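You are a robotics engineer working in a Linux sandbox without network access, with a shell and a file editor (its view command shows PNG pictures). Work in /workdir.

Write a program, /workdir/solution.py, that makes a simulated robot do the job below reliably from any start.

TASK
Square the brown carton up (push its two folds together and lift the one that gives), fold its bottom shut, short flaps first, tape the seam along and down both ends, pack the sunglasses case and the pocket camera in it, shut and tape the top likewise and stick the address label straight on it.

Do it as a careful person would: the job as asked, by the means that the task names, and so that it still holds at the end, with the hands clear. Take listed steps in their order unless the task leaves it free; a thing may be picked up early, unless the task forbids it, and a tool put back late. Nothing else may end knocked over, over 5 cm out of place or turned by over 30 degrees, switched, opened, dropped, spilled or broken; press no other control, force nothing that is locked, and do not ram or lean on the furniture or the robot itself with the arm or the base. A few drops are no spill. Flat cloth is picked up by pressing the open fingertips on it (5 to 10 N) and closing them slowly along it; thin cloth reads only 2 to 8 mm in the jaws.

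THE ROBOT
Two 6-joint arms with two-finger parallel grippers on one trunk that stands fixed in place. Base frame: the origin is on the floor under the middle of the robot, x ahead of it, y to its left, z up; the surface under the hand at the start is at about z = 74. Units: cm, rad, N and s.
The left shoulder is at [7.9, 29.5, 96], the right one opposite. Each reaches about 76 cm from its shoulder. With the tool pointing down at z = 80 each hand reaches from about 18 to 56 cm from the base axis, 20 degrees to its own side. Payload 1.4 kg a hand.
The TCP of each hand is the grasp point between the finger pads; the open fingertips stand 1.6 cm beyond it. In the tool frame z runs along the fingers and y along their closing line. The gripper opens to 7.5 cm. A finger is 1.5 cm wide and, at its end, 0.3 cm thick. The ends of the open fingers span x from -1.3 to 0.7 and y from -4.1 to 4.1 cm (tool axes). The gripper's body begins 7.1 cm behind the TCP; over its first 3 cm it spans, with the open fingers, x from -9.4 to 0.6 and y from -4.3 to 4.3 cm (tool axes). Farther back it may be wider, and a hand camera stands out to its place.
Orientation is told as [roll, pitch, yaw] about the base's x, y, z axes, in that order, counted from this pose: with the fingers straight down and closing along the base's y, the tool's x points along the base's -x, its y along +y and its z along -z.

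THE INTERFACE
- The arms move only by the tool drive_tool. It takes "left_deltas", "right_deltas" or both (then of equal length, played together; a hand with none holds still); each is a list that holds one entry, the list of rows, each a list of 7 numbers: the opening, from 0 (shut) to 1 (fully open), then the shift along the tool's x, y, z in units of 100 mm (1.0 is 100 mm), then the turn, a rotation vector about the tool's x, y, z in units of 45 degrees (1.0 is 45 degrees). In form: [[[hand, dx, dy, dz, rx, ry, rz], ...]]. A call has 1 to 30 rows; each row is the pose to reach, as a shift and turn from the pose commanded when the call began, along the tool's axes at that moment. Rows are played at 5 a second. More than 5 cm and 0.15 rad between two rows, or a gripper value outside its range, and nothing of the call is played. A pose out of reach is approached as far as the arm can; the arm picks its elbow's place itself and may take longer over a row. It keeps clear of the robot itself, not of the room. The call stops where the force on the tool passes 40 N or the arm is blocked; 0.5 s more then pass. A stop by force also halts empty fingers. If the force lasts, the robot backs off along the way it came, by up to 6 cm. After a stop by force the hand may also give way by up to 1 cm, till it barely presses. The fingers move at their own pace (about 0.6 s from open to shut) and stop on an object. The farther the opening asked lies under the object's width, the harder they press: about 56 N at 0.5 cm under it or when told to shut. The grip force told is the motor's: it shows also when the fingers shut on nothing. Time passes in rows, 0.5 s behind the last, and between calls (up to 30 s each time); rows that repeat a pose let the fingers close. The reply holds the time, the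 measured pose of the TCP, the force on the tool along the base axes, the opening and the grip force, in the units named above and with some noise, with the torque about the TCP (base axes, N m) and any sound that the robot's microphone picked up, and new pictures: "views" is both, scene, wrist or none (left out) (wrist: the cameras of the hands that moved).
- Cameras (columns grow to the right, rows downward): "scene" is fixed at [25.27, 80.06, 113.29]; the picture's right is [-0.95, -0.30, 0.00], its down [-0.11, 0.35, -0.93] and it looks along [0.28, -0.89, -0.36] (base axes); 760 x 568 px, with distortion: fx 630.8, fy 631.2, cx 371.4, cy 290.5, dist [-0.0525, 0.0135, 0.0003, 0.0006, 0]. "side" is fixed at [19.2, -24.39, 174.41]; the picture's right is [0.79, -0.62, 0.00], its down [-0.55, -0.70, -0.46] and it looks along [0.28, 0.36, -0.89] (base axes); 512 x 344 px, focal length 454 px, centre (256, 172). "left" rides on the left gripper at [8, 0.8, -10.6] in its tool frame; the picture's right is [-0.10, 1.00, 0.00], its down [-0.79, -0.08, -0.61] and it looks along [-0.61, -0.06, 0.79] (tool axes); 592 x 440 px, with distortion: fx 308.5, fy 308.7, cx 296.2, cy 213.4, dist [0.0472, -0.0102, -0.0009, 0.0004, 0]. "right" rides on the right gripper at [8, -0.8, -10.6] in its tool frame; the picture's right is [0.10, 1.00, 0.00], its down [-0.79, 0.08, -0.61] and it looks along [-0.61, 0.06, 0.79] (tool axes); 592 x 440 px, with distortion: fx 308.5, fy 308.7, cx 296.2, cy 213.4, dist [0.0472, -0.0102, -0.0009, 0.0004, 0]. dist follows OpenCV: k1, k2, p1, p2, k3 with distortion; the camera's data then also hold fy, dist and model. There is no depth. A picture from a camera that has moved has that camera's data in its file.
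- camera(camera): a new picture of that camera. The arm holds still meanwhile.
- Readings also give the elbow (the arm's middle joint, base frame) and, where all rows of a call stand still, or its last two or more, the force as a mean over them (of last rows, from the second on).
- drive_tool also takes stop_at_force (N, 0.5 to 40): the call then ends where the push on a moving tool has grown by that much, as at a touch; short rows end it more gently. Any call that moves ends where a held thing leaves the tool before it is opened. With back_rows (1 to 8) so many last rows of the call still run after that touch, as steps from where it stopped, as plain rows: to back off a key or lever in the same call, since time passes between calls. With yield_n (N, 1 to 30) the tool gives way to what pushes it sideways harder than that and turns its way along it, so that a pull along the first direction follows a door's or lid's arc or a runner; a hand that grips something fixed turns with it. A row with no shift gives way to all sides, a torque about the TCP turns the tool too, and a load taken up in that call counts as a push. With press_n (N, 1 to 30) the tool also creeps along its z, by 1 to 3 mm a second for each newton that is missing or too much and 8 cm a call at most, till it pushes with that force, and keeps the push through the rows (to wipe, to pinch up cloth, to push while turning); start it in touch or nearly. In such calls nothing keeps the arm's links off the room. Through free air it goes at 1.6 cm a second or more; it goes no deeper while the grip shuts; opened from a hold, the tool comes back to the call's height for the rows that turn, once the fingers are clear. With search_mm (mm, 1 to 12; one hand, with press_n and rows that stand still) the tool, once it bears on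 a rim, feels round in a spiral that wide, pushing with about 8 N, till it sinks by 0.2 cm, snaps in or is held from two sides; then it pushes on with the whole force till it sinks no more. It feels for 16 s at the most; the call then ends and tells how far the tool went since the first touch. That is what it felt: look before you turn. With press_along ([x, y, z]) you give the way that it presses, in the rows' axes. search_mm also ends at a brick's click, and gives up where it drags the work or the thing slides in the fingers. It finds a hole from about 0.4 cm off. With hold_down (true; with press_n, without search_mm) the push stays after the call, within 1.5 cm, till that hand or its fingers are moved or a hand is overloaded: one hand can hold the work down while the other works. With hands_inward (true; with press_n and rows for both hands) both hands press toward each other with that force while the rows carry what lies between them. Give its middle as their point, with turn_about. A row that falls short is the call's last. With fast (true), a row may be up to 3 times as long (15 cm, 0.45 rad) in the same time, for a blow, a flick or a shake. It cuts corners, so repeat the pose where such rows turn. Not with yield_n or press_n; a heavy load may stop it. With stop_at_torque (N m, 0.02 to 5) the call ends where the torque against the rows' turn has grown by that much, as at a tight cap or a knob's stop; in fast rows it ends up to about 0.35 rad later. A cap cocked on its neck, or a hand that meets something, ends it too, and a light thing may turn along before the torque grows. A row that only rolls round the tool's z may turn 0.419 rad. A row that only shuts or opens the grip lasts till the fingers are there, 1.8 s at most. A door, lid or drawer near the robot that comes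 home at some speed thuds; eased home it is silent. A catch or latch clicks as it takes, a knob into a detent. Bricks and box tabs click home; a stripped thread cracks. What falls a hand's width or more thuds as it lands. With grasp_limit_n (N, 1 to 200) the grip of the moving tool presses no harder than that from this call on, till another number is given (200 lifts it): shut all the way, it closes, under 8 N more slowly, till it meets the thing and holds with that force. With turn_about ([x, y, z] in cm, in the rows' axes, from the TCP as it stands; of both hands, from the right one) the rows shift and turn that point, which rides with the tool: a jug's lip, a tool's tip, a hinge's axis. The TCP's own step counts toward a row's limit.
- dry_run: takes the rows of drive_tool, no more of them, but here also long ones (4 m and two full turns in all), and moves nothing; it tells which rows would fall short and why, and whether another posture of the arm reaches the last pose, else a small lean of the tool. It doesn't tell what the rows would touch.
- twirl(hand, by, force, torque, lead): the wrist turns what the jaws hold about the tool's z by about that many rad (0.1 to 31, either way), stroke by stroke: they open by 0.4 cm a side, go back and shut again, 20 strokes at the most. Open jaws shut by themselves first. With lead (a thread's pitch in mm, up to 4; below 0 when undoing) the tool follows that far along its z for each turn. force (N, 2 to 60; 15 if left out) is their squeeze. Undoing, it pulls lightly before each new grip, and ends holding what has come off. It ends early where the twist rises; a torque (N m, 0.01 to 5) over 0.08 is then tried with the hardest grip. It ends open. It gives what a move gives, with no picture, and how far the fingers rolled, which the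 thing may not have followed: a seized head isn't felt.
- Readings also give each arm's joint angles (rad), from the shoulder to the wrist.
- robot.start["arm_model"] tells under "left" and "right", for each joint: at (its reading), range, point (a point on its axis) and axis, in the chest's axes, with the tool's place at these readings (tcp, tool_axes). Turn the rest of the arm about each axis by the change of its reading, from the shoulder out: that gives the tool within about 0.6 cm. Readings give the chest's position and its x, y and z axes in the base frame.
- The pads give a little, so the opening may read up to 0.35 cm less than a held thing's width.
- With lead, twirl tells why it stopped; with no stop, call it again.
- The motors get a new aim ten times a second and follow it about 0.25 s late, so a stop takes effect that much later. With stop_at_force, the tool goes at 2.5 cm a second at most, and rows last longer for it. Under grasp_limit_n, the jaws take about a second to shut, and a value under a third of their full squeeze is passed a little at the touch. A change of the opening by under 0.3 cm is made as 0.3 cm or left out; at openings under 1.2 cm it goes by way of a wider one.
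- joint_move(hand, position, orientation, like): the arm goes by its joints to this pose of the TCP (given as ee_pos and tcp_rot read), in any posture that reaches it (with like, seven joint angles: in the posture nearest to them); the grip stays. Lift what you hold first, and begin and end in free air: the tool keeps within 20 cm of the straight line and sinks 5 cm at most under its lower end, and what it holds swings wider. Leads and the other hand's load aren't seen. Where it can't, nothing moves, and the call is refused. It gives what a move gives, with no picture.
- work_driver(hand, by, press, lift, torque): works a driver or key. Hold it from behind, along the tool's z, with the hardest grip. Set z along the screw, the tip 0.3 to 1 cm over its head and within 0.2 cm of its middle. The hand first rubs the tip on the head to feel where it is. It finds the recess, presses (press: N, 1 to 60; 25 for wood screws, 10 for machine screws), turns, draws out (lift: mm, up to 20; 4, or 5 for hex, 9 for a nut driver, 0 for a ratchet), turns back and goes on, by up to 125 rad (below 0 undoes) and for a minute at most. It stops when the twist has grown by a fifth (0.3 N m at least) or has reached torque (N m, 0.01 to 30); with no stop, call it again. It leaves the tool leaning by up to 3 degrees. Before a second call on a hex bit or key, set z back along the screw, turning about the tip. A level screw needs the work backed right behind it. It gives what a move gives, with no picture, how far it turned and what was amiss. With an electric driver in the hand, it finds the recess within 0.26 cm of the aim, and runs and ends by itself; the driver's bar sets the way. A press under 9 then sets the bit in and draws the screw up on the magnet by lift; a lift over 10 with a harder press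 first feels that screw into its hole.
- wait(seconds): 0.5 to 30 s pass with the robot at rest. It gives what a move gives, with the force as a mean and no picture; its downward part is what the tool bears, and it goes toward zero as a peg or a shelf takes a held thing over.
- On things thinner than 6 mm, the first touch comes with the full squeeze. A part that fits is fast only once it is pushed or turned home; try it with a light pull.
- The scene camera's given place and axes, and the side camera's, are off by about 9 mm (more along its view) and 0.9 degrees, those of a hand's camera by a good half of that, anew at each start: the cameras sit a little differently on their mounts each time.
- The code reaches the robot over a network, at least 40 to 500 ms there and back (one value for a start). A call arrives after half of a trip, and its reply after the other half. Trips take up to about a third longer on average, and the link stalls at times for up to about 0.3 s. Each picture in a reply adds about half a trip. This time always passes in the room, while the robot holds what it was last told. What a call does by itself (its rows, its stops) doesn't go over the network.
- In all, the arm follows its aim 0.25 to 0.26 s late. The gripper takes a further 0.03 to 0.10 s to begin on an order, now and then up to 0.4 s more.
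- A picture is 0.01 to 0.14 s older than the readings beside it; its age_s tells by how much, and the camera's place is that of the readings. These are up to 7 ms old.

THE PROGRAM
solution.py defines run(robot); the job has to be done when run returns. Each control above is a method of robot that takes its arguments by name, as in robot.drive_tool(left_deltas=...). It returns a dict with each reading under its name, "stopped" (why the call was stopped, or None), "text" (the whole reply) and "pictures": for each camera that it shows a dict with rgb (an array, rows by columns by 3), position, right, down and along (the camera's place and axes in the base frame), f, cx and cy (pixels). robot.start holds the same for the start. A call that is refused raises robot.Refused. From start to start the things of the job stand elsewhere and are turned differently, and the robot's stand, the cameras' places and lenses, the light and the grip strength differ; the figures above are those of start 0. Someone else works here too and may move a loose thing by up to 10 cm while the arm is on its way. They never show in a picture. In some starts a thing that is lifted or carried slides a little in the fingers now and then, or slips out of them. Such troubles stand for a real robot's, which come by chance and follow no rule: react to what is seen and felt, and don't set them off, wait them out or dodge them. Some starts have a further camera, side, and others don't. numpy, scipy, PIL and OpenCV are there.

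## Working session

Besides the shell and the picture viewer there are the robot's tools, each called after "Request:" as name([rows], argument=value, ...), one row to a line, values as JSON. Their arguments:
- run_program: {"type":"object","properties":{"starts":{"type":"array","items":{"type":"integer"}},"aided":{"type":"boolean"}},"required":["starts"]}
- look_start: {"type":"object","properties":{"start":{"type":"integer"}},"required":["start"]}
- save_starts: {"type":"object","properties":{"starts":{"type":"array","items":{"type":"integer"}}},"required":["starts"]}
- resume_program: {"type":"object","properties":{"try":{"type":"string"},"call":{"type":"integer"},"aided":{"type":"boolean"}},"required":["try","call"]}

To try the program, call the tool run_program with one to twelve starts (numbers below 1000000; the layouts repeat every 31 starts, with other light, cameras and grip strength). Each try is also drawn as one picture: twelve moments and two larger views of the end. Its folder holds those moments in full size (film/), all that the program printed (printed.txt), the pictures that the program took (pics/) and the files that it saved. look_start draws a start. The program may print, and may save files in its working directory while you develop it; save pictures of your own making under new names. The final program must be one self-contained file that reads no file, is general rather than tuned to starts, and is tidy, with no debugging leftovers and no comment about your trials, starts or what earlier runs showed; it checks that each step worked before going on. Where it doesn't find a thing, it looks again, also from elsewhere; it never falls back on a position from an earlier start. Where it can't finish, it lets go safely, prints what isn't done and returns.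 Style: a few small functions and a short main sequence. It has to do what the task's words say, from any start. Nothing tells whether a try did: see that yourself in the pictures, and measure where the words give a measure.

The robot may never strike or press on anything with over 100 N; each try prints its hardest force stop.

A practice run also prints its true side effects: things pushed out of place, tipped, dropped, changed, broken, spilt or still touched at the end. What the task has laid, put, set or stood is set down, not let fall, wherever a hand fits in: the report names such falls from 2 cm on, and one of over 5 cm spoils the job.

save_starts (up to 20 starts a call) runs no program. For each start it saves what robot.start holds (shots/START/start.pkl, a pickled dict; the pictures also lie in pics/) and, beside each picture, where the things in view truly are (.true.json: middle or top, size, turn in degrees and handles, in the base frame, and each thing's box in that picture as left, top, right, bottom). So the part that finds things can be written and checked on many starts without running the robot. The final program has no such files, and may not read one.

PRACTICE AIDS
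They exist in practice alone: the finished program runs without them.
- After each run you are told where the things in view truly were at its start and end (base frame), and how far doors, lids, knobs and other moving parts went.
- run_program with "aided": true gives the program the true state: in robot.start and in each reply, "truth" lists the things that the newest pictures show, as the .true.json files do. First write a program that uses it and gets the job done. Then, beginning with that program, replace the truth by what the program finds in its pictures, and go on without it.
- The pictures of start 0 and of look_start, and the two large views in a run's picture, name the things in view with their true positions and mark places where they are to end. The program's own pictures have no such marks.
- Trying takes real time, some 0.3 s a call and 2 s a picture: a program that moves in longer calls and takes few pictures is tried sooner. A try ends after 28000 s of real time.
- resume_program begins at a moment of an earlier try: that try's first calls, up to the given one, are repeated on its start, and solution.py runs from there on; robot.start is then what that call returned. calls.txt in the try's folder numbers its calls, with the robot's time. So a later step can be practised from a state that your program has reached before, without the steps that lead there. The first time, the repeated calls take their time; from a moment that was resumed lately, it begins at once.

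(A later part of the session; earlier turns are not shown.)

Request:
run_program(starts=[149,150,155,180,181,186], aided=true)

```text
start 149: the program ran to its end; ended at 1810 s after 958 calls; force stops 0; side effects: none; picture: runs/091_start149/film.png
truly, at the start (base frame, cm): brown carton middle [42.3, 9.9, 74.2], turned -91.0 degrees; sunglasses case middle [52.4, -28.2, 77.1], turned 91.0 degrees; brown carton inside top [37.8, 10.0, 81.3], turned -91.0 degrees; pocket camera middle [60.7, -28.0, 76.9], turned 91.0 degrees; address label middle [40.6, -28.5, 82.7], turned 91.0 degrees; brown carton left bottom flap middle [34.1, 13.1, 74.8], turned to 0.0 degrees (shut 90.0, open 0.0); brown carton front bottom flap middle [33.7, 10.1, 74.2], turned to 0.0 degrees (shut 90.0, open 0.0); brown carton left wall middle [42.4, 12.9, 74.8], turned to 2.0 degrees (shut 90.0, open 0.0); brown carton back bottom flap middle [33.4, -3.9, 75.1], turned to 0.0 degrees (shut 90.0, open 0.0); brown carton back wall middle [42.0, -4.1, 75.1], turned to 178.0 degrees (shut 90.0, open 0.0); brown carton right bottom flap middle [33.7, -6.9, 74.4], turned to -0.0 degrees (shut 90.0, open 0.0); brown carton left top flap middle [50.6, 12.7, 74.8], turned to 0.0 degrees (shut 90.0, open 0.0); brown carton front top flap middle [50.9, 9.7, 74.2], turned to 0.0 degrees (shut 90.0, open 0.0); brown carton right wall middle [41.9, -7.1, 74.4], turned to 2.0 degrees (shut 90.0, open 0.0); label feeder middle [38.0, -28.6, 78.9], turned 91.0 degrees; blue tape gun middle [43.2, 31.9, 78.1], turned -8.0 degrees
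truly, at the end (base frame, cm): brown carton middle [45.6, -0.9, 79.2], turned -128.0 degrees; sunglasses case middle [37.0, 6.6, 76.6], turned 53.0 degrees; brown carton inside top [39.9, 3.5, 74.8], turned -128.0 degrees; pocket camera middle [43.6, 2.3, 76.4], turned 53.0 degrees; address label middle [41.4, 2.3, 84.5], turned 144.0 degrees; brown carton back top flap middle [37.0, 5.7, 84.3], turned to 90.2 degrees (shut 90.0, open 0.0); brown carton right top flap middle [35.8, -1.8, 83.9], turned to 90.0 degrees (shut 90.0, open 0.0); brown carton back wall middle [34.1, 7.8, 79.2], turned to 90.4 degrees (shut 90.0, open 0.0); brown carton left top flap middle [43.9, 8.7, 83.9], turned to 90.0 degrees (shut 90.0, open 0.0); brown carton right wall middle [33.6, -4.6, 79.2], turned to 89.6 degrees (shut 90.0, open 0.0); brown carton front top flap middle [42.7, 1.3, 84.3], turned to 90.3 degrees (shut 90.0, open 0.0); label feeder middle [38.1, -28.6, 78.9], turned 91.0 degrees; brown carton left wall middle [46.1, 11.5, 79.2], turned to 89.6 degrees (shut 90.0, open 0.0); brown carton back bottom flap middle [37.0, 5.7, 74.2], turned to 90.0 degrees (shut 90.0, open 0.0); brown carton left bottom flap middle [43.9, 8.7, 74.5], turned to 89.7 degrees (shut 90.0, open 0.0); blue tape gun middle [42.7, 31.9, 78.1], turned -9.0 degrees
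truly, parts that move: brown carton left bottom flap turns from 90 (shut) to 0 (open) degrees: 0 at the start, 0 to 147.3 on the way, 89.7 at the end; brown carton front bottom flap turns from 90 (shut) to 0 (open) degrees: 0 at the start, -2.1 to 90.4 on the way, 90 at the end; brown carton left wall turns from 90 (shut) to 0 (open) degrees: 2 at the start, 2 to 135 on the way, 89.6 at the end; brown carton back bottom flap turns from 90 (shut) to 0 (open) degrees: 0 at the start, -23.8 to 90.3 on the way, 90 at the end; brown carton back wall turns from 90 (shut) to 0 (open) degrees: 178 at the start, 45 to 178 on the way, 90.4 at the end; brown carton right bottom flap turns from 90 (shut) to 0 (open) degrees: -0 at the start, -0 to 147.4 on the way, 89.7 at the end; brown carton left top flap turns from 90 (shut) to 0 (open) degrees: 0 at the start, 0 to 138.2 on the way, 90 at the end; brown carton front top flap turns from 90 (shut) to 0 (open) degrees: 0 at the start, -2 to 90.3 on the way, 90.3 at the end

start 150: the program ran to its end; ended at 2083 s after 1183 calls; force stops 0; side effects: none; picture: runs/091_start150/film.png
truly, at the start (base frame, cm): brown carton middle [41.0, 21.0, 74.2], turned -94.0 degrees; sunglasses case middle [39.4, -20.2, 77.1], turned -151.0 degrees; brown carton inside top [36.5, 21.3, 81.3], turned -94.0 degrees; pocket camera middle [35.5, -12.9, 76.9], turned -151.0 degrees; address label middle [45.0, -30.6, 82.7], turned -151.0 degrees; brown carton left bottom flap middle [32.9, 24.6, 74.8], turned to 0.0 degrees (shut 90.0, open 0.0); brown carton front bottom flap middle [32.3, 21.6, 74.2], turned to 0.0 degrees (shut 90.0, open 0.0); brown carton left wall middle [41.2, 24.0, 74.8], turned to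 2.0 degrees (shut 90.0, open 0.0); brown carton back bottom flap middle [31.4, 7.7, 75.1], turned to 0.0 degrees (shut 90.0, open 0.0); brown carton back wall middle [40.0, 7.1, 75.1], turned to 178.0 degrees (shut 90.0, open 0.0); brown carton left top flap middle [49.4, 23.5, 74.8], turned to 0.0 degrees (shut 90.0, open 0.0); brown carton front top flap middle [49.6, 20.5, 74.2], turned to 0.0 degrees (shut 90.0, open 0.0); brown carton right bottom flap middle [31.6, 4.6, 74.4], turned to -0.0 degrees (shut 90.0, open 0.0); brown carton right wall middle [39.8, 4.0, 74.4], turned to 2.0 degrees (shut 90.0, open 0.0); lost property board middle [41.6, -24.2, 74.6], turned -151.0 degrees; blue tape gun middle [39.1, 42.0, 78.1], turned 4.0 degrees
truly, at the end (base frame, cm): brown carton middle [44.2, 3.2, 79.2], turned -131.0 degrees; sunglasses case middle [35.9, 10.8, 76.6], turned 48.0 degrees; brown carton inside top [38.8, 7.9, 74.8], turned -131.0 degrees; pocket camera middle [42.4, 6.6, 76.4], turned 48.0 degrees; address label middle [40.4, 6.0, 84.5], turned -42.0 degrees; brown carton back top flap middle [36.1, 10.2, 84.3], turned to 90.3 degrees (shut 90.0, open 0.0); brown carton right top flap middle [34.5, 2.9, 83.9], turned to 90.0 degrees (shut 90.0, open 0.0); brown carton back wall middle [33.4, 12.6, 79.2], turned to 90.3 degrees (shut 90.0, open 0.0); brown carton left top flap middle [43.2, 12.8, 83.9], turned to 90.0 degrees (shut 90.0, open 0.0); brown carton front top flap middle [41.6, 5.5, 84.3], turned to 90.3 degrees (shut 90.0, open 0.0); brown carton right wall middle [32.1, 0.2, 79.2], turned to 89.7 degrees (shut 90.0, open 0.0); brown carton back bottom flap middle [36.1, 10.2, 74.2], turned to 90.0 degrees (shut 90.0, open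 0.0); brown carton left wall middle [45.5, 15.5, 79.2], turned to 89.7 degrees (shut 90.0, open 0.0); lost property board middle [41.6, -24.2, 74.6], turned -152.0 degrees; brown carton left bottom flap middle [43.2, 12.8, 74.5], turned to 89.7 degrees (shut 90.0, open 0.0); brown carton front bottom flap middle [41.6, 5.5, 74.2], turned to 90.0 degrees (shut 90.0, open 0.0)
truly, parts that move: brown carton left bottom flap turns from 90 (shut) to 0 (open) degrees: 0 at the start, 0 to 147.4 on the way, 89.7 at the end; brown carton front bottom flap turns from 90 (shut) to 0 (open) degrees: 0 at the start, -2.3 to 90.4 on the way, 90 at the end; brown carton left wall turns from 90 (shut) to 0 (open) degrees: 2 at the start, 2 to 135 on the way, 89.7 at the end; brown carton back bottom flap turns from 90 (shut) to 0 (open) degrees: 0 at the start, -12.3 to 90.3 on the way, 90 at the end; brown carton back wall turns from 90 (shut) to 0 (open) degrees: 178 at the start, 45 to 178 on the way, 90.3 at the end; brown carton left top flap turns from 90 (shut) to 0 (open) degrees: 0 at the start, 0 to 138.2 on the way, 90 at the end; brown carton front top flap turns from 90 (shut) to 0 (open) degrees: 0 at the start, -7.1 to 90.3 on the way, 90.3 at the end; brown carton right bottom flap turns from 90 (shut) to 0 (open) degrees: -0 at the start, -0 to 146.6 on the way, 89.7 at the end

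start 155: the program ran to its end; ended at 2125 s after 1179 calls; force stops 1, the hardest at 40 N; side effects: none; picture: runs/091_start155/film.png
truly, at the start (base frame, cm): brown carton middle [47.4, 25.4, 74.2], turned -90.0 degrees; sunglasses case middle [64.2, -14.2, 77.1], turned 96.0 degrees; brown carton inside top [42.9, 25.4, 81.3], turned -90.0 degrees; pocket camera middle [72.4, -13.2, 76.9], turned 96.0 degrees; address label middle [52.5, -15.5, 82.7], turned 96.0 degrees; brown carton back bottom flap middle [38.7, 11.5, 75.1], turned to 0.0 degrees (shut 90.0, open 0.0); brown carton front bottom flap middle [38.7, 25.4, 74.2], turned to 0.0 degrees (shut 90.0, open 0.0); brown carton left bottom flap middle [39.1, 28.5, 74.8], turned to 0.0 degrees (shut 90.0, open 0.0); brown carton back wall middle [47.4, 11.4, 75.1], turned to 178.0 degrees (shut 90.0, open 0.0); brown carton right wall middle [47.3, 8.4, 74.4], turned to 2.0 degrees (shut 90.0, open 0.0); brown carton left wall middle [47.4, 28.4, 74.8], turned to 2.0 degrees (shut 90.0, open 0.0); brown carton back top flap middle [56.0, 11.4, 75.1], turned to 0.0 degrees (shut 90.0, open 0.0); brown carton right top flap middle [55.6, 8.4, 74.4], turned to -0.0 degrees (shut 90.0, open 0.0); label feeder middle [49.9, -15.8, 78.9], turned 96.0 degrees; brown carton front top flap middle [56.0, 25.4, 74.2], turned to 0.0 degrees (shut 90.0, open 0.0); brown carton left top flap middle [55.6, 28.4, 74.8], turned to 0.0 degrees (shut 90.0, open 0.0)
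truly, at the end (base frame, cm): brown carton middle [56.5, 8.2, 79.2], turned -94.0 degrees; sunglasses case middle [45.6, 9.8, 76.6], turned 87.0 degrees; brown carton inside top [49.4, 8.7, 74.8], turned -94.0 degrees; pocket camera middle [52.9, 10.1, 76.3], turned 85.0 degrees; address label middle [47.2, 8.2, 84.5], turned -4.0 degrees; brown carton back top flap middle [45.7, 8.9, 84.3], turned to 90.3 degrees (shut 90.0, open 0.0); brown carton back wall middle [42.2, 9.2, 79.2], turned to 90.4 degrees (shut 90.0, open 0.0); brown carton left top flap middle [49.9, 15.3, 83.9], turned to 89.9 degrees (shut 90.0, open 0.0); brown carton right top flap middle [48.8, 2.1, 83.9], turned to 89.9 degrees (shut 90.0, open 0.0); brown carton front top flap middle [53.0, 8.4, 84.3], turned to 90.2 degrees (shut 90.0, open 0.0); label feeder middle [49.8, -15.7, 78.9], turned 96.0 degrees; brown carton left wall middle [50.1, 18.8, 79.2], turned to 89.6 degrees (shut 90.0, open 0.0); brown carton right wall middle [48.6, -1.5, 79.2], turned to 89.6 degrees (shut 90.0, open 0.0); brown carton back bottom flap middle [45.7, 8.9, 74.2], turned to 90.0 degrees (shut 90.0, open 0.0); brown carton left bottom flap middle [49.9, 15.3, 74.5], turned to 89.7 degrees (shut 90.0, open 0.0)
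truly, parts that move: brown carton back bottom flap turns from 90 (shut) to 0 (open) degrees: 0 at the start, -6.2 to 90.3 on the way, 90 at the end; brown carton front bottom flap turns from 90 (shut) to 0 (open) degrees: 0 at the start, -3.5 to 90.4 on the way, 90 at the end; brown carton left bottom flap turns from 90 (shut) to 0 (open) degrees: 0 at the start, 0 to 146.9 on the way, 89.7 at the end; brown carton back wall turns from 90 (shut) to 0 (open) degrees: 178 at the start, 45 to 178 on the way, 90.4 at the end; brown carton right wall turns from 90 (shut) to 0 (open) degrees: 2 at the start, 2 to 135 on the way, 89.6 at the end; brown carton left wall turns from 90 (shut) to 0 (open) degrees: 2 at the start, 2 to 135 on the way, 89.6 at the end; brown carton back top flap turns from 90 (shut) to 0 (open) degrees: 0 at the start, -1.2 to 90.3 on the way, 90.3 at the end; brown carton right top flap turns from 90 (shut) to 0 (open) degrees: -0 at the start, -0 to 138.3 on the way, 89.9 at the end

start 180: the program ran to its end; ended at 1593 s after 987 calls; force stops 0; side effects: none; picture: runs/091_start180/film.png
truly, at the start (base frame, cm): brown carton middle [42.3, 9.9, 74.2], turned -91.0 degrees; sunglasses case middle [52.4, -28.2, 77.1], turned 91.0 degrees; brown carton inside top [37.8, 10.0, 81.3], turned -91.0 degrees; pocket camera middle [60.7, -28.0, 76.9], turned 91.0 degrees; address label middle [40.6, -28.5, 82.7], turned 91.0 degrees; label feeder middle [38.0, -28.6, 78.9], turned 91.0 degrees; brown carton front bottom flap middle [33.7, 10.1, 74.2], turned to 0.0 degrees (shut 90.0, open 0.0); brown carton left bottom flap middle [34.1, 13.1, 74.8], turned to 0.0 degrees (shut 90.0, open 0.0); brown carton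 right bottom flap middle [33.7, -6.9, 74.4], turned to -0.0 degrees (shut 90.0, open 0.0); lost property board middle [47.9, -28.3, 74.6], turned 91.0 degrees; brown carton back bottom flap middle [33.4, -3.9, 75.1], turned to 0.0 degrees (shut 90.0, open 0.0); brown carton right wall middle [41.9, -7.1, 74.4], turned to 2.0 degrees (shut 90.0, open 0.0); brown carton back wall middle [42.0, -4.1, 75.1], turned to 178.0 degrees (shut 90.0, open 0.0); brown carton left wall middle [42.4, 12.9, 74.8], turned to 2.0 degrees (shut 90.0, open 0.0); brown carton right top flap middle [50.2, -7.3, 74.4], turned to -0.0 degrees (shut 90.0, open 0.0); brown carton back top flap middle [50.6, -4.3, 75.1], turned to 0.0 degrees (shut 90.0, open 0.0)
truly, at the end (base frame, cm): brown carton middle [45.2, -0.1, 79.2], turned -126.0 degrees; sunglasses case middle [36.4, 7.0, 76.6], turned 53.0 degrees; brown carton inside top [39.4, 4.1, 74.8], turned -126.0 degrees; pocket camera middle [43.0, 2.7, 76.4], turned 53.0 degrees; address label middle [41.5, 3.8, 84.5], turned 146.0 degrees; brown carton back top flap middle [36.5, 6.2, 84.3], turned to 90.2 degrees (shut 90.0, open 0.0); brown carton right top flap middle [35.5, -1.2, 83.9], turned to 90.0 degrees (shut 90.0, open 0.0); brown carton back wall middle [33.6, 8.3, 79.2], turned to 90.4 degrees (shut 90.0, open 0.0); brown carton left top flap middle [43.3, 9.4, 83.9], turned to 90.0 degrees (shut 90.0, open 0.0); brown carton right wall middle [33.4, -4.1, 79.2], turned to 89.6 degrees (shut 90.0, open 0.0); brown carton front top flap middle [42.3, 2.0, 84.3], turned to 90.3 degrees (shut 90.0, open 0.0); label feeder middle [38.0, -28.6, 78.9], turned 91.0 degrees; brown carton left wall middle [45.4, 12.3, 79.2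], turned to 89.6 degrees (shut 90.0, open 0.0); brown carton back bottom flap middle [36.5, 6.2, 74.2], turned to 90.0 degrees (shut 90.0, open 0.0); brown carton left bottom flap middle [43.3, 9.4, 74.5], turned to 89.7 degrees (shut 90.0, open 0.0); blue tape gun middle [43.1, 32.0, 78.1], turned -8.0 degrees
truly, parts that move: brown carton front bottom flap turns from 90 (shut) to 0 (open) degrees: 0 at the start, -0.9 to 90.4 on the way, 90 at the end; brown carton left bottom flap turns from 90 (shut) to 0 (open) degrees: 0 at the start, 0 to 147.1 on the way, 89.7 at the end; brown carton right bottom flap turns from 90 (shut) to 0 (open) degrees: -0 at the start, -0.1 to 148.1 on the way, 89.7 at the end; brown carton back bottom flap turns from 90 (shut) to 0 (open) degrees: 0 at the start, -23.5 to 90.3 on the way, 90 at the end; brown carton right wall turns from 90 (shut) to 0 (open) degrees: 2 at the start, 2 to 135 on the way, 89.6 at the end; brown carton back wall turns from 90 (shut) to 0 (open) degrees: 178 at the start, 45 to 178 on the way, 90.4 at the end; brown carton left wall turns from 90 (shut) to 0 (open) degrees: 2 at the start, 2 to 135 on the way, 89.6 at the end; brown carton right top flap turns from 90 (shut) to 0 (open) degrees: -0 at the start, -0.8 to 138.3 on the way, 90 at the end

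start 181: the program ran to its end; ended at 1763 s after 952 calls; force stops 0; side effects: none; picture: runs/091_start181/film.png
truly, at the start (base frame, cm): brown carton middle [41.0, 21.0, 74.2], turned -94.0 degrees; sunglasses case middle [39.4, -20.2, 77.1], turned -151.0 degrees; brown carton inside top [36.5, 21.3, 81.3], turned -94.0 degrees; pocket camera middle [35.5, -12.9, 76.9], turned -151.0 degrees; address label middle [45.0, -30.6, 82.7], turned -151.0 degrees; brown carton back bottom flap middle [31.4, 7.7, 75.1], turned to 0.0 degrees (shut 90.0, open 0.0); brown carton front bottom flap middle [32.3, 21.6, 74.2], turned to 0.0 degrees (shut 90.0, open 0.0); brown carton left bottom flap middle [32.9, 24.6, 74.8], turned to 0.0 degrees (shut 90.0, open 0.0); lost property board middle [41.6, -24.2, 74.6], turned -151.0 degrees; brown carton right bottom flap middle [31.6, 4.6, 74.4], turned to -0.0 degrees (shut 90.0, open 0.0); brown carton back wall middle [40.0, 7.1, 75.1], turned to 178.0 degrees (shut 90.0, open 0.0); brown carton left wall middle [41.2, 24.0, 74.8], turned to 2.0 degrees (shut 90.0, open 0.0); brown carton right wall middle [39.8, 4.0, 74.4], turned to 2.0 degrees (shut 90.0, open 0.0); label feeder middle [46.3, -32.9, 78.9], turned -151.0 degrees; brown carton left top flap middle [49.4, 23.5, 74.8], turned to 0.0 degrees (shut 90.0, open 0.0); brown carton back top flap middle [48.6, 6.5, 75.1], turned to 0.0 degrees (shut 90.0, open 0.0)
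truly, at the end (base frame, cm): brown carton middle [43.9, 2.8, 79.2], turned -130.0 degrees; sunglasses case middle [36.2, 10.4, 76.6], turned 49.0 degrees; brown carton inside top [38.4, 7.5, 74.8], turned -130.0 degrees; pocket camera middle [41.4, 5.8, 76.4], turned 47.0 degrees; address label middle [39.8, 5.8, 84.5], turned -41.0 degrees; brown carton back top flap middle [35.6, 9.8, 84.3], turned to 90.2 degrees (shut 90.0, open 0.0); brown carton right top flap middle [34.1, 2.4, 83.9], turned to 90.0 degrees (shut 90.0, open 0.0); brown carton back wall middle [32.9, 12.1, 79.2], turned to 90.4 degrees (shut 90.0, open 0.0); brown carton left top flap middle [42.7, 12.5, 83.9], turned to 90.0 degrees (shut 90.0, open 0.0); brown carton front top flap middle [41.1, 5.2, 84.3], turned to 90.3 degrees (shut 90.0, open 0.0); brown carton right wall middle [31.7, -0.3, 79.2], turned to 89.6 degrees (shut 90.0, open 0.0); brown carton left wall middle [45.0, 15.2, 79.2], turned to 89.6 degrees (shut 90.0, open 0.0); brown carton back bottom flap middle [35.6, 9.8, 74.2], turned to 90.0 degrees (shut 90.0, open 0.0); brown carton left bottom flap middle [42.7, 12.5, 74.5], turned to 89.7 degrees (shut 90.0, open 0.0); lost property board middle [41.6, -24.2, 74.6], turned -151.0 degrees; brown carton front bottom flap middle [41.1, 5.2, 74.2], turned to 90.0 degrees (shut 90.0, open 0.0)
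truly, parts that move: brown carton back bottom flap turns from 90 (shut) to 0 (open) degrees: 0 at the start, -25.6 to 90.3 on the way, 90 at the end; brown carton front bottom flap turns from 90 (shut) to 0 (open) degrees: 0 at the start, -3.6 to 90.4 on the way, 90 at the end; brown carton left bottom flap turns from 90 (shut) to 0 (open) degrees: 0 at the start, 0 to 148.5 on the way, 89.7 at the end; brown carton right bottom flap turns from 90 (shut) to 0 (open) degrees: -0 at the start, -0 to 148.7 on the way, 89.7 at the end; brown carton back wall turns from 90 (shut) to 0 (open) degrees: 178 at the start, 45 to 178 on the way, 90.4 at the end; brown carton left wall turns from 90 (shut) to 0 (open) degrees: 2 at the start, 2 to 135 on the way, 89.6 at the end; brown carton right wall turns from 90 (shut) to 0 (open) degrees: 2 at the start, 2 to 135 on the way, 89.6 at the end; brown carton left top flap turns from 90 (shut) to 0 (open) degrees: 0 at the start, 0 to 138.2 on the way, 90 at the end

start 186: the program ran to its end; ended at 1918 s after 1080 calls; force stops 1, the hardest at 40 N; side effects: none; picture: runs/091_start186/film.png
truly, at the start (base frame, cm): brown carton middle [47.4, 25.4, 74.2], turned -90.0 degrees; sunglasses case middle [64.2, -14.2, 77.1], turned 96.0 degrees; brown carton inside top [42.9, 25.4, 81.3], turned -90.0 degrees; pocket camera middle [72.4, -13.3, 76.9], turned 96.0 degrees; address label middle [52.4, -15.5, 82.7], turned 96.0 degrees; brown carton front bottom flap middle [38.7, 25.4, 74.2], turned to 0.0 degrees (shut 90.0, open 0.0); brown carton left bottom flap middle [39.1, 28.4, 74.8], turned to 0.0 degrees (shut 90.0, open 0.0); brown carton back bottom flap middle [38.7, 11.4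, 75.1], turned to 0.0 degrees (shut 90.0, open 0.0); brown carton left wall middle [47.4, 28.4, 74.8], turned to 2.0 degrees (shut 90.0, open 0.0); brown carton back wall middle [47.4, 11.4, 75.1], turned to 178.0 degrees (shut 90.0, open 0.0); brown carton right wall middle [47.4, 8.4, 74.4], turned to 2.0 degrees (shut 90.0, open 0.0); brown carton left top flap middle [55.6, 28.4, 74.8], turned to 0.0 degrees (shut 90.0, open 0.0); brown carton front top flap middle [56.0, 25.4, 74.2], turned to 0.0 degrees (shut 90.0, open 0.0); brown carton back top flap middle [56.0, 11.4, 75.1], turned to 0.0 degrees (shut 90.0, open 0.0); brown carton right top flap middle [55.6, 8.4, 74.4], turned to -0.0 degrees (shut 90.0, open 0.0); label feeder middle [49.9, -15.8, 78.9], turned 96.0 degrees
truly, at the end (base frame, cm): brown carton middle [55.0, 23.1, 79.2], turned -94.0 degrees; sunglasses case middle [43.9, 25.4, 76.6], turned 85.0 degrees; brown carton inside top [47.8, 23.6, 74.8], turned -94.0 degrees; pocket camera middle [51.1, 25.4, 76.3], turned 82.0 degrees; address label middle [58.5, -12.7, 79.2], turned 106.0 degrees; brown carton back top flap middle [44.2, 23.8, 84.3], turned to 90.2 degrees (shut 90.0, open 0.0); brown carton right top flap middle [47.3, 16.9, 83.9], turned to 90.0 degrees (shut 90.0, open 0.0); brown carton back wall middle [40.6, 24.0, 79.2], turned to 90.5 degrees (shut 90.0, open 0.0); brown carton left top flap middle [48.3, 30.1, 83.9], turned to 90.0 degrees (shut 90.0, open 0.0); brown carton right wall middle [47.0, 13.4, 79.2], turned to 89.5 degrees (shut 90.0, open 0.0); brown carton front top flap middle [51.4, 23.3, 84.3], turned to 90.3 degrees (shut 90.0, open 0.0); label feeder middle [49.1, -15.7, 78.9], turned 104.0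 degrees; brown carton back bottom flap middle [44.2, 23.8, 74.2], turned to 90.0 degrees (shut 90.0, open 0.0); brown carton left wall middle [48.6, 33.7, 79.2], turned to 89.5 degrees (shut 90.0, open 0.0); brown carton left bottom flap middle [48.3, 30.1, 74.5], turned to 89.7 degrees (shut 90.0, open 0.0)
truly, parts that move: brown carton front bottom flap turns from 90 (shut) to 0 (open) degrees: 0 at the start, 0 to 90.3 on the way, 90 at the end; brown carton left bottom flap turns from 90 (shut) to 0 (open) degrees: 0 at the start, 0 to 146.9 on the way, 89.7 at the end; brown carton back bottom flap turns from 90 (shut) to 0 (open) degrees: 0 at the start, -5.7 to 90.3 on the way, 90 at the end; brown carton left wall turns from 90 (shut) to 0 (open) degrees: 2 at the start, 2 to 135 on the way, 89.5 at the end; brown carton back wall turns from 90 (shut) to 0 (open) degrees: 178 at the start, 45 to 178 on the way, 90.5 at the end; brown carton right wall turns from 90 (shut) to 0 (open) degrees: 2 at the start, 2 to 135 on the way, 89.5 at the end; brown carton left top flap turns from 90 (shut) to 0 (open) degrees: 0 at the start, 0 to 138.1 on the way, 90 at the end; brown carton front top flap turns from 90 (shut) to 0 (open) degrees: 0 at the start, -2.3 to 90.3 on the way, 90.3 at the end
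```

```bash
cd /workdir; for s in 149 150 155 180 181 186; do echo "-- $s"; grep -E "^[a-z_]+: |STOP|heard" runs/091_start$s/out.txt | cut -c1-130 | uniq -c | head -12; done; echo; sed -n '/== survey/,/== square_up/p' runs/091_start150/out.txt | cut -c1-150 | grep -v "crease" | head -70
```

```text
-- 149
      1 [365] heard snap
      1 [408] heard snap
      1 [789] heard snap
      1 [830] heard snap
-- 150
      1 [75] STOP None ["left hand out of reach, approached as far as the arm can: row 1 (row 1: the arm would meet the robot's body; shor
      1 [99] STOP None ["left hand out of reach, approached as far as the arm can: row 1 (row 1: the arm would meet the robot's body; shor
      1 [123] STOP None ["right hand out of reach, approached as far as the arm can: row 1 (row 1: the arm would meet the robot's body; sh
      1 [134] STOP None ["left hand out of reach, approached as far as the arm can: row 2 (row 2: the arm would meet the robot's body; sho
      1 [135] STOP None ["left hand out of reach, approached as far as the arm can: row 5 (row 5: the arm would meet the robot's body; sho
      1 [136] STOP None ["left hand out of reach, approached as far as the arm can: row 5 (row 5: the arm would meet the robot's body; sho
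      1 [137] STOP None ["left hand out of reach, approached as far as the arm can: row 6 (row 6: the arm would meet the robot's body; sho
      1 [138] STOP None ["left hand out of reach, approached as far as the arm can: row 4 (row 4: the arm would meet the robot's body; sho
      1 [139] STOP None ["left hand out of reach, approached as far as the arm can: row 6 (row 6: the arm would meet the robot's body; sho
      1 [140] STOP None ["left hand out of reach, approached as far as the arm can: row 10 (row 10: the arm would meet the robot's body; s
      1 [167] STOP None ["left hand out of reach, approached as far as the arm can: row 1 (row 1: the arm would meet the robot's body; sho
      1 [168] STOP None ["left hand out of reach, approached as far as the arm can: row 19 (row 19: the arm would meet the robot's body; s
-- 155
      1 [372] heard snap
      1 [412] heard snap
      1 pack_case: the hand does not get at the case
      1 pack_case: the fingers did not get round the case
      1 pack_case: the case is not in the jaws
      1 [677] STOP stopped in row 3 (right hand): the force on the tool passed its limit at 40 N (the readings are from after the stop); t
      1 pack_camera: stopped in row 3 (right hand): the force on the tool passed its limit at 40 N (the readings are from after the stop);
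      1 [998] heard snap
      1 [1040] heard snap
-- 180
      1 [75] STOP None ["right hand out of reach, approached as far as the arm can: row 1 (row 1: the arm would meet the robot's body; sho
      1 [379] heard snap
      1 [422] heard snap
      1 [808] heard snap
      1 [827] heard snap, rip
      1 [852] heard snap
-- 181
      1 [75] STOP None ["left hand out of reach, approached as far as the arm can: row 1 (row 1: the arm would meet the robot's body; shor
      1 [134] STOP stopped in row 1 (right hand): the held thing left the tool; the commanded pose is now the measured one []
      1 stand_up: stopped in row 1 (right hand): the held thing left the tool; the commanded pose is now the measured one
      1 [382] heard snap
      1 [423] heard snap
      1 [795] heard snap
      1 [812] heard snap, rip
      1 [836] heard snap
-- 186
      1 [378] heard snap
      1 [418] heard snap
      1 [595] STOP stopped in row 4 (right hand): the force on the tool passed its limit at 40 N (the readings are from after the stop); t
      1 pack_camera: stopped in row 4 (right hand): the force on the tool passed its limit at 40 N (the readings are from after the stop);
      1 [911] heard snap
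      1 [953] heard snap
      1 [1032] STOP stopped in row 10 (left hand): the held thing left the tool; the commanded pose is now the measured one []
      1 place_label: stopped in row 10 (left hand): the held thing left the tool; the commanded pose is now the measured one
      5 place_label: the label is not on its feeder

[67] == survey C[41.0,21.0,74.2]y-94t0 lw=2
[70] seen lying carton [41.1 20.7] -4 [2.] q98 err[0. 0.]0
[70] room -0 0.94 [-10. -1. 0.] 1.78 C[41.0,21.0,74.2]y-94t0 lw=2
[75] STOP None ["left hand out of reach, approached as far as the arm can: row 1 (row 1: the arm would meet the robot's body; short by 0.4 cm and 0.0 
[81] seen lying carton [33.2 19.8] -3 [2.] q98 err[0.1 -0.1]0
[84] meet L[33.5 31.9 74.3]e[0.3 -0.4 0.1] R[31.3 -7. 74.1]e[0.6 0.9 0.3] C[32.9,20.2,74.2]y-93t0 lw=2
[85] meet L[33.5 31.5 74.3]e[0.2 -1.1 0.1] R[31.2 -6.8 74.1]e[0.7 1.8 0.3] C[32.9,20.2,74.2]y-93t0 lw=2
[92] seen lying carton [33.1 19.8] -3 [2.] q98 err[0.1 -0.1]0
[93] room 0.57 1 [-2. 0. 0.] 1.43 C[32.9,20.2,74.2]y-93t0 lw=2
[99] STOP None ["left hand out of reach, approached as far as the arm can: row 1 (row 1: the arm would meet the robot's body; short by 0.8 cm and 0.0 
[105] seen lying carton [32.1 20. ] -1 [2.] q98 err[0.3 -0.1]-0
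[109] meet L[32. 32.1 74.3]e[0.3 -0.3 0.1] R[30.7 -7. 74.1]e[0.8 1.1 0.3] C[31.7,20.4,74.2]y-91t0 lw=2
[110] meet L[32.1 31.7 74.3]e[0.2 -1.1 0.1] R[31.3 -4.3 74.6]e[0.2 -0.5 -0.2] C[31.7,20.4,74.2]y-91t0 lw=2
[111] push 0 9 7.09 L[30.5 28.8 74.8]e[1.5 2.9 -0.5] R[32.5 -0.1 76.6]e[-1.1 -4.3 -2.1] C[31.1,18.8,74.2]y-88t0 lw=2
[112] let go L[30.4 28.7 74.9]e[1.6 3.1 -0.5] R[32.1 -2.3 76. ]e[0.4 0.4 0.6] C[31.1,18.8,74.2]y-88t0 lw=2
[118] seen lying carton [31.3 18.4] 2 [2.] q97 err[0.1 -0.1]0
[118] room -0.46 1 [-2. 1. 0.] -1.08 C[31.1,18.8,74.2]y-88t0 lw=2
[123] STOP None ["right hand out of reach, approached as far as the arm can: row 1 (row 1: the arm would meet the robot's body; short by 0.3 cm and 0.
[129] seen lying carton [30.7 19.1] 2 [2.] q89 err[-0. -0.1]-0
[132] meet L[29.5 30.9 74.3]e[0.8 -0.1 0. ] R[30.7 -7.6 73.9]e[0.9 0.8 0.5] C[30.6,19.5,74.2]y-88t0 lw=2
[133] meet L[29.6 29.8 74.4]e[0.8 -0.1 -0. ] R[30.9 -5.1 74.2]e[0.6 -0.6 0.2] C[30.5,19.4,74.2]y-88t0 lw=2
[134] STOP None ["left hand out of reach, approached as far as the arm can: row 2 (row 2: the arm would meet the robot's body; short by 0.4 cm and 0.0
[134] push 0 9 0.08 L[29.6 29.8 74.4]e[0. 0. 0.] R[30.9 -5. 74.4]e[0. 0. 0.] C[30.5,19.4,74.2]y-88t0 lw=2
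[135] STOP None ["left hand out of reach, approached as far as the arm can: row 5 (row 5: the arm would meet the robot's body; short by 0.5 cm and 0.0
[135] push 10 14 0.07 L[29.5 29.8 74.4]e[0. 0. 0.] R[30.8 -5. 74.6]e[0. 0. 0.] C[30.5,19.5,74.2]y-88t0 lw=2
[136] STOP None ["left hand out of reach, approached as far as the arm can: row 5 (row 5: the arm would meet the robot's body; short by 0.3 cm and 0.0
[136] push 10 27 0.1 L[29.5 30. 74.4]e[0. 0. 0.] R[30.8 -4.7 74.9]e[0. 0. 0.] C[30.4,19.7,74.2]y-88t0 lw=2
[137] STOP None ["left hand out of reach, approached as far as the arm can: row 6 (row 6: the arm would meet the robot's body; short by 0.7 cm and 0.0
[137] push 20 27 2.51 L[29.1 29.7 74.6]e[0. 0. 0.] R[31.2 -2.5 76.6]e[0. 0. 0.] C[30.3,19.2,74.2]y-88t0 lw=2
[138] STOP None ["left hand out of reach, approached as far as the arm can: row 4 (row 4: the arm would meet the robot's body; short by 0.4 cm and 0.0
[138] push 28 19 2.35 L[29. 30.5 74.5]e[0. 0. 0.] R[31.3 -1.8 77.5]e[0. 0. 0.] C[30.3,19.2,74.2]y-88t0 lw=2
[139] STOP None ["left hand out of reach, approached as far as the arm can: row 6 (row 6: the arm would meet the robot's body; short by 0.6 cm and 0.0
[139] push 40 11 2.46 L[29.3 31.5 74.4]e[0. 0. 0.] R[31.3 -0.4 80.2]e[0. 0. 0.] C[30.3,19.2,74.2]y-88t0 lw=2
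[140] STOP None ["left hand out of reach, approached as far as the arm can: row 10 (row 10: the arm would meet the robot's body; short by 0.7 cm and 0
[140] push 52 7 3.26 L[29.5 32.2 74.3]e[0. 0. 0.] R[31. 2.5 85.1]e[0. 0. 0.] C[30.3,19.2,74.2]y-88t0 lw=2
[141] let go L[29.5 32.2 74.3]e[0. 0. 0.] R[31. -4. 84.4]e[0.1 0.5 0.7] C[30.3,19.2,74.2]y-88t0 lw=2
[148] seen lying carton [30.4 18.9] 3 [2.] q88 err[0. -0.1]1
[149] room 0.27 1 [0. 1. 0.] -2.81 C[30.3,19.2,74.2]y-88t0 lw=2
[160] seen lying carton [31. 19.5] -1 [2.] q84 err[-0. -0.2]0
[163] meet L[30.9 31.4 74.3]e[0.3 -0.2 0. ] R[30. -7.5 74.2]e[0.6 1. 0.3] C[30.9,20.0,74.2]y-91t0 lw=2
[164] meet L[31. 29.8 74.4]e[0.2 0.3 -0. ] R[30.5 -5.2 74.3]e[0.1 -0.1 0.2] C[30.8,19.4,74.2]y-91t0 lw=2
[165] push 0 9 0.45 L[30.9 29.6 74.4]e[0.1 0.1 -0. ] R[30.5 -4.9 74.5]e[0.1 -0.3 -0.1] C[30.8,19.4,74.2]y-91t0 lw=2
[166] push 10 14 0.77 L[30.8 29.5 74.4]e[0.1 0.3 -0. ] R[30.4 -4.7 76.1]e[0.2 -0.4 0.2] C[30.8,19.5,74.6]y-91t2 lw=2
[167] STOP None ["left hand out of reach, approached as far as the arm can: row 1 (row 1: the arm would meet the robot's body; short by 0.5 cm and 0.0
[167] push 10 29 0.81 L[30.8 29.5 74.4]e[0. 0. 0.] R[30.4 -4.7 76.1]e[0. 0. 0.] C[30.8,19.5,74.6]y-91t2 lw=2
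[168] STOP None ["left hand out of reach, approached as far as the arm can: row 19 (row 19: the arm would meet the robot's body; short by 0.6 cm and 0
[168] push 20 29 11.19 L[26.2 25.6 75.1]e[0. 0. 0.] R[32.1 3.8 82.8]e[0. 0. 0.] C[26.2,15.1,74.6]y-76t2 lw=2
[169] let go L[26.2 25.6 75.1]e[0. 0. 0.] R[31.9 -1.7 82.3]e[0.1 0.6 0.5] C[26.2,15.1,74.6]y-76t2 lw=2
[176] seen lying carton [26.3 14.9] 14 [3.] q81 err[-0.2 0. ]1
[177] room -2.6 1 [4. 5. 0.] -13.52 C[26.4,15.2,74.2]y-77t0 lw=2
[180] STOP None ["left hand out of reach, approached as far as the arm can: row 5 (row 5: the arm would meet the robot's body; short by 0.6 cm and 0.0
[188] seen lying carton [28.5 20.6] 6 [2.] q81 err[0. -0.1]-0
[191] meet L[27.5 32.5 74.3]e[-0.2 -0.3 0.1] R[30.6 -6.1 74.3]e[0.5 1. 0.1] C[28.4,21.0,74.2]y-84t0 lw=2
[192] STOP None ["left hand out of reach, approached as far as the arm can: row 5 (row 5: the arm would meet the robot's body; short by 0.5 cm and 0.0
[192] meet L[27.6 32.4 74.3]e[0. 0. 0.] R[30.5 -5.9 74.3]e[0. 0. 0.] C[28.4,21.0,74.2]y-84t0 lw=2
[198] seen lying carton [28.2 20.6] 6 [3.] q81 err[-0.4 -0.1]0
[198] room -0.29 0.99 [2. -1. 0.] -6.32 C[28.4,21.0,74.2]y-84t0 lw=2
[210] seen lying carton [30.8 19.7] -2 [3.] q88 err[-0. -0.1]-0
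[213] meet L[30.9 31.6 74.3]e[0.5 -0.2 0. ] R[29.1 -6.9 74.3]e[0.7 0.9 0.1] C[30.7,20.1,74.2]y-92t0 lw=2
[214] meet L[30.9 31.3 74.3]e[0.4 -1. 0. ] R[29.7 -4.1 74.6]e[0. -0.8 -0.2] C[30.7,20.4,74.2]y-92t0 lw=2
[215] push 0 9 1.01 L[30.8 31.3 74.4]e[0.1 0. -0.1] R[29.9 -3.1 74.7]e[-0.2 -1. -0.4] C[30.8,21.0,74.2]y-92t0 lw=2
[216] STOP None ["left hand out of reach, approached as far as the arm can: row 6 (row 6: the arm would meet the robot's body; short by 0.6 cm and 0.0
[216] push 10 14 1.24 L[30.7 31.2 74.4]e[0. 0. 0.] R[29.8 -2.9 76.1]e[0. 0. 0.] C[30.6,21.1,74.6]y-92t2 lw=2
[217] STOP None ["left hand out of reach, approached as far as the arm can: row 15 (row 15: the arm would meet the robot's body; short by 0.9 cm and 0
[217] push 10 30 12.65 L[28.1 25.9 75.5]e[0. 0. 0.] R[31.8 4.1 81. ]e[0. 0. 0.] C[29.6,17.5,74.2]y-87t0 lw=2
[218] let go L[28.1 25.9 75.5]e[-0. -0. -0.] R[31.4 -0.4 80.2]e[0.2 0.5 0.8] C[29.6,17.5,74.2]y-87t0 lw=2
[225] seen lying carton [29.7 17.1] 3 [3.] q94 err[-0.1 -0.1]-0
square_up: the carton did not open
[226] TROUBLE C[29.6,17.5,74.2]y-87t0 lw=2
[226] room -0.76 0.87 [0. 3. 0.] -2.54 C[29.6,17.5,74.2]y-87t0 lw=2
```

```bash
cd /workdir && dev/pm 090_start150 0.6 4 279 312 335 350 367 371 388 392 419 434 449 452; sed -n 225,420p runs/090_start150/calls.txt | awk '$4!="drive_tool"{printf "%s:%s:%s ", $1,$2,substr($4,1,1)}'
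```

```text
12
231:443.0:w 236:449.0:w 237:449.2:c 238:449.6:c 267:497.3:w 268:497.6:c 269:497.9:c 283:541.4:w 288:551.2:w 289:551.4:c 290:551.8:c 295:564.0:w 302:577.0:w 303:577.3:c 304:577.6:c 306:583.0:w 310:588.7:w 311:590.0:w 318:602.8:w 319:604.2:w 320:604.4:c 321:604.8:c 323:608.9:w 324:609.1:c 327:616.5:w 331:622.1:w 332:623.4:w 339:635.9:w 340:636.2:c 341:636.6:c 343:640.7:w 344:640.9:c 361:696.2:w 367:707.6:w 368:708.9:w 369:709.2:c 370:709.5:c 376:722.5:w 382:733.1:w 383:733.4:c 384:733.7:c 389:742.4:w 390:743.6:w 397:755.1:w 398:755.4:c 399:755.8:c 401:759.9:w 402:760.1:c 408:771.2:w 409:772.5:w 410:773.7:w 417:784.8:w 418:785.0:c 419:785.4:c 
```

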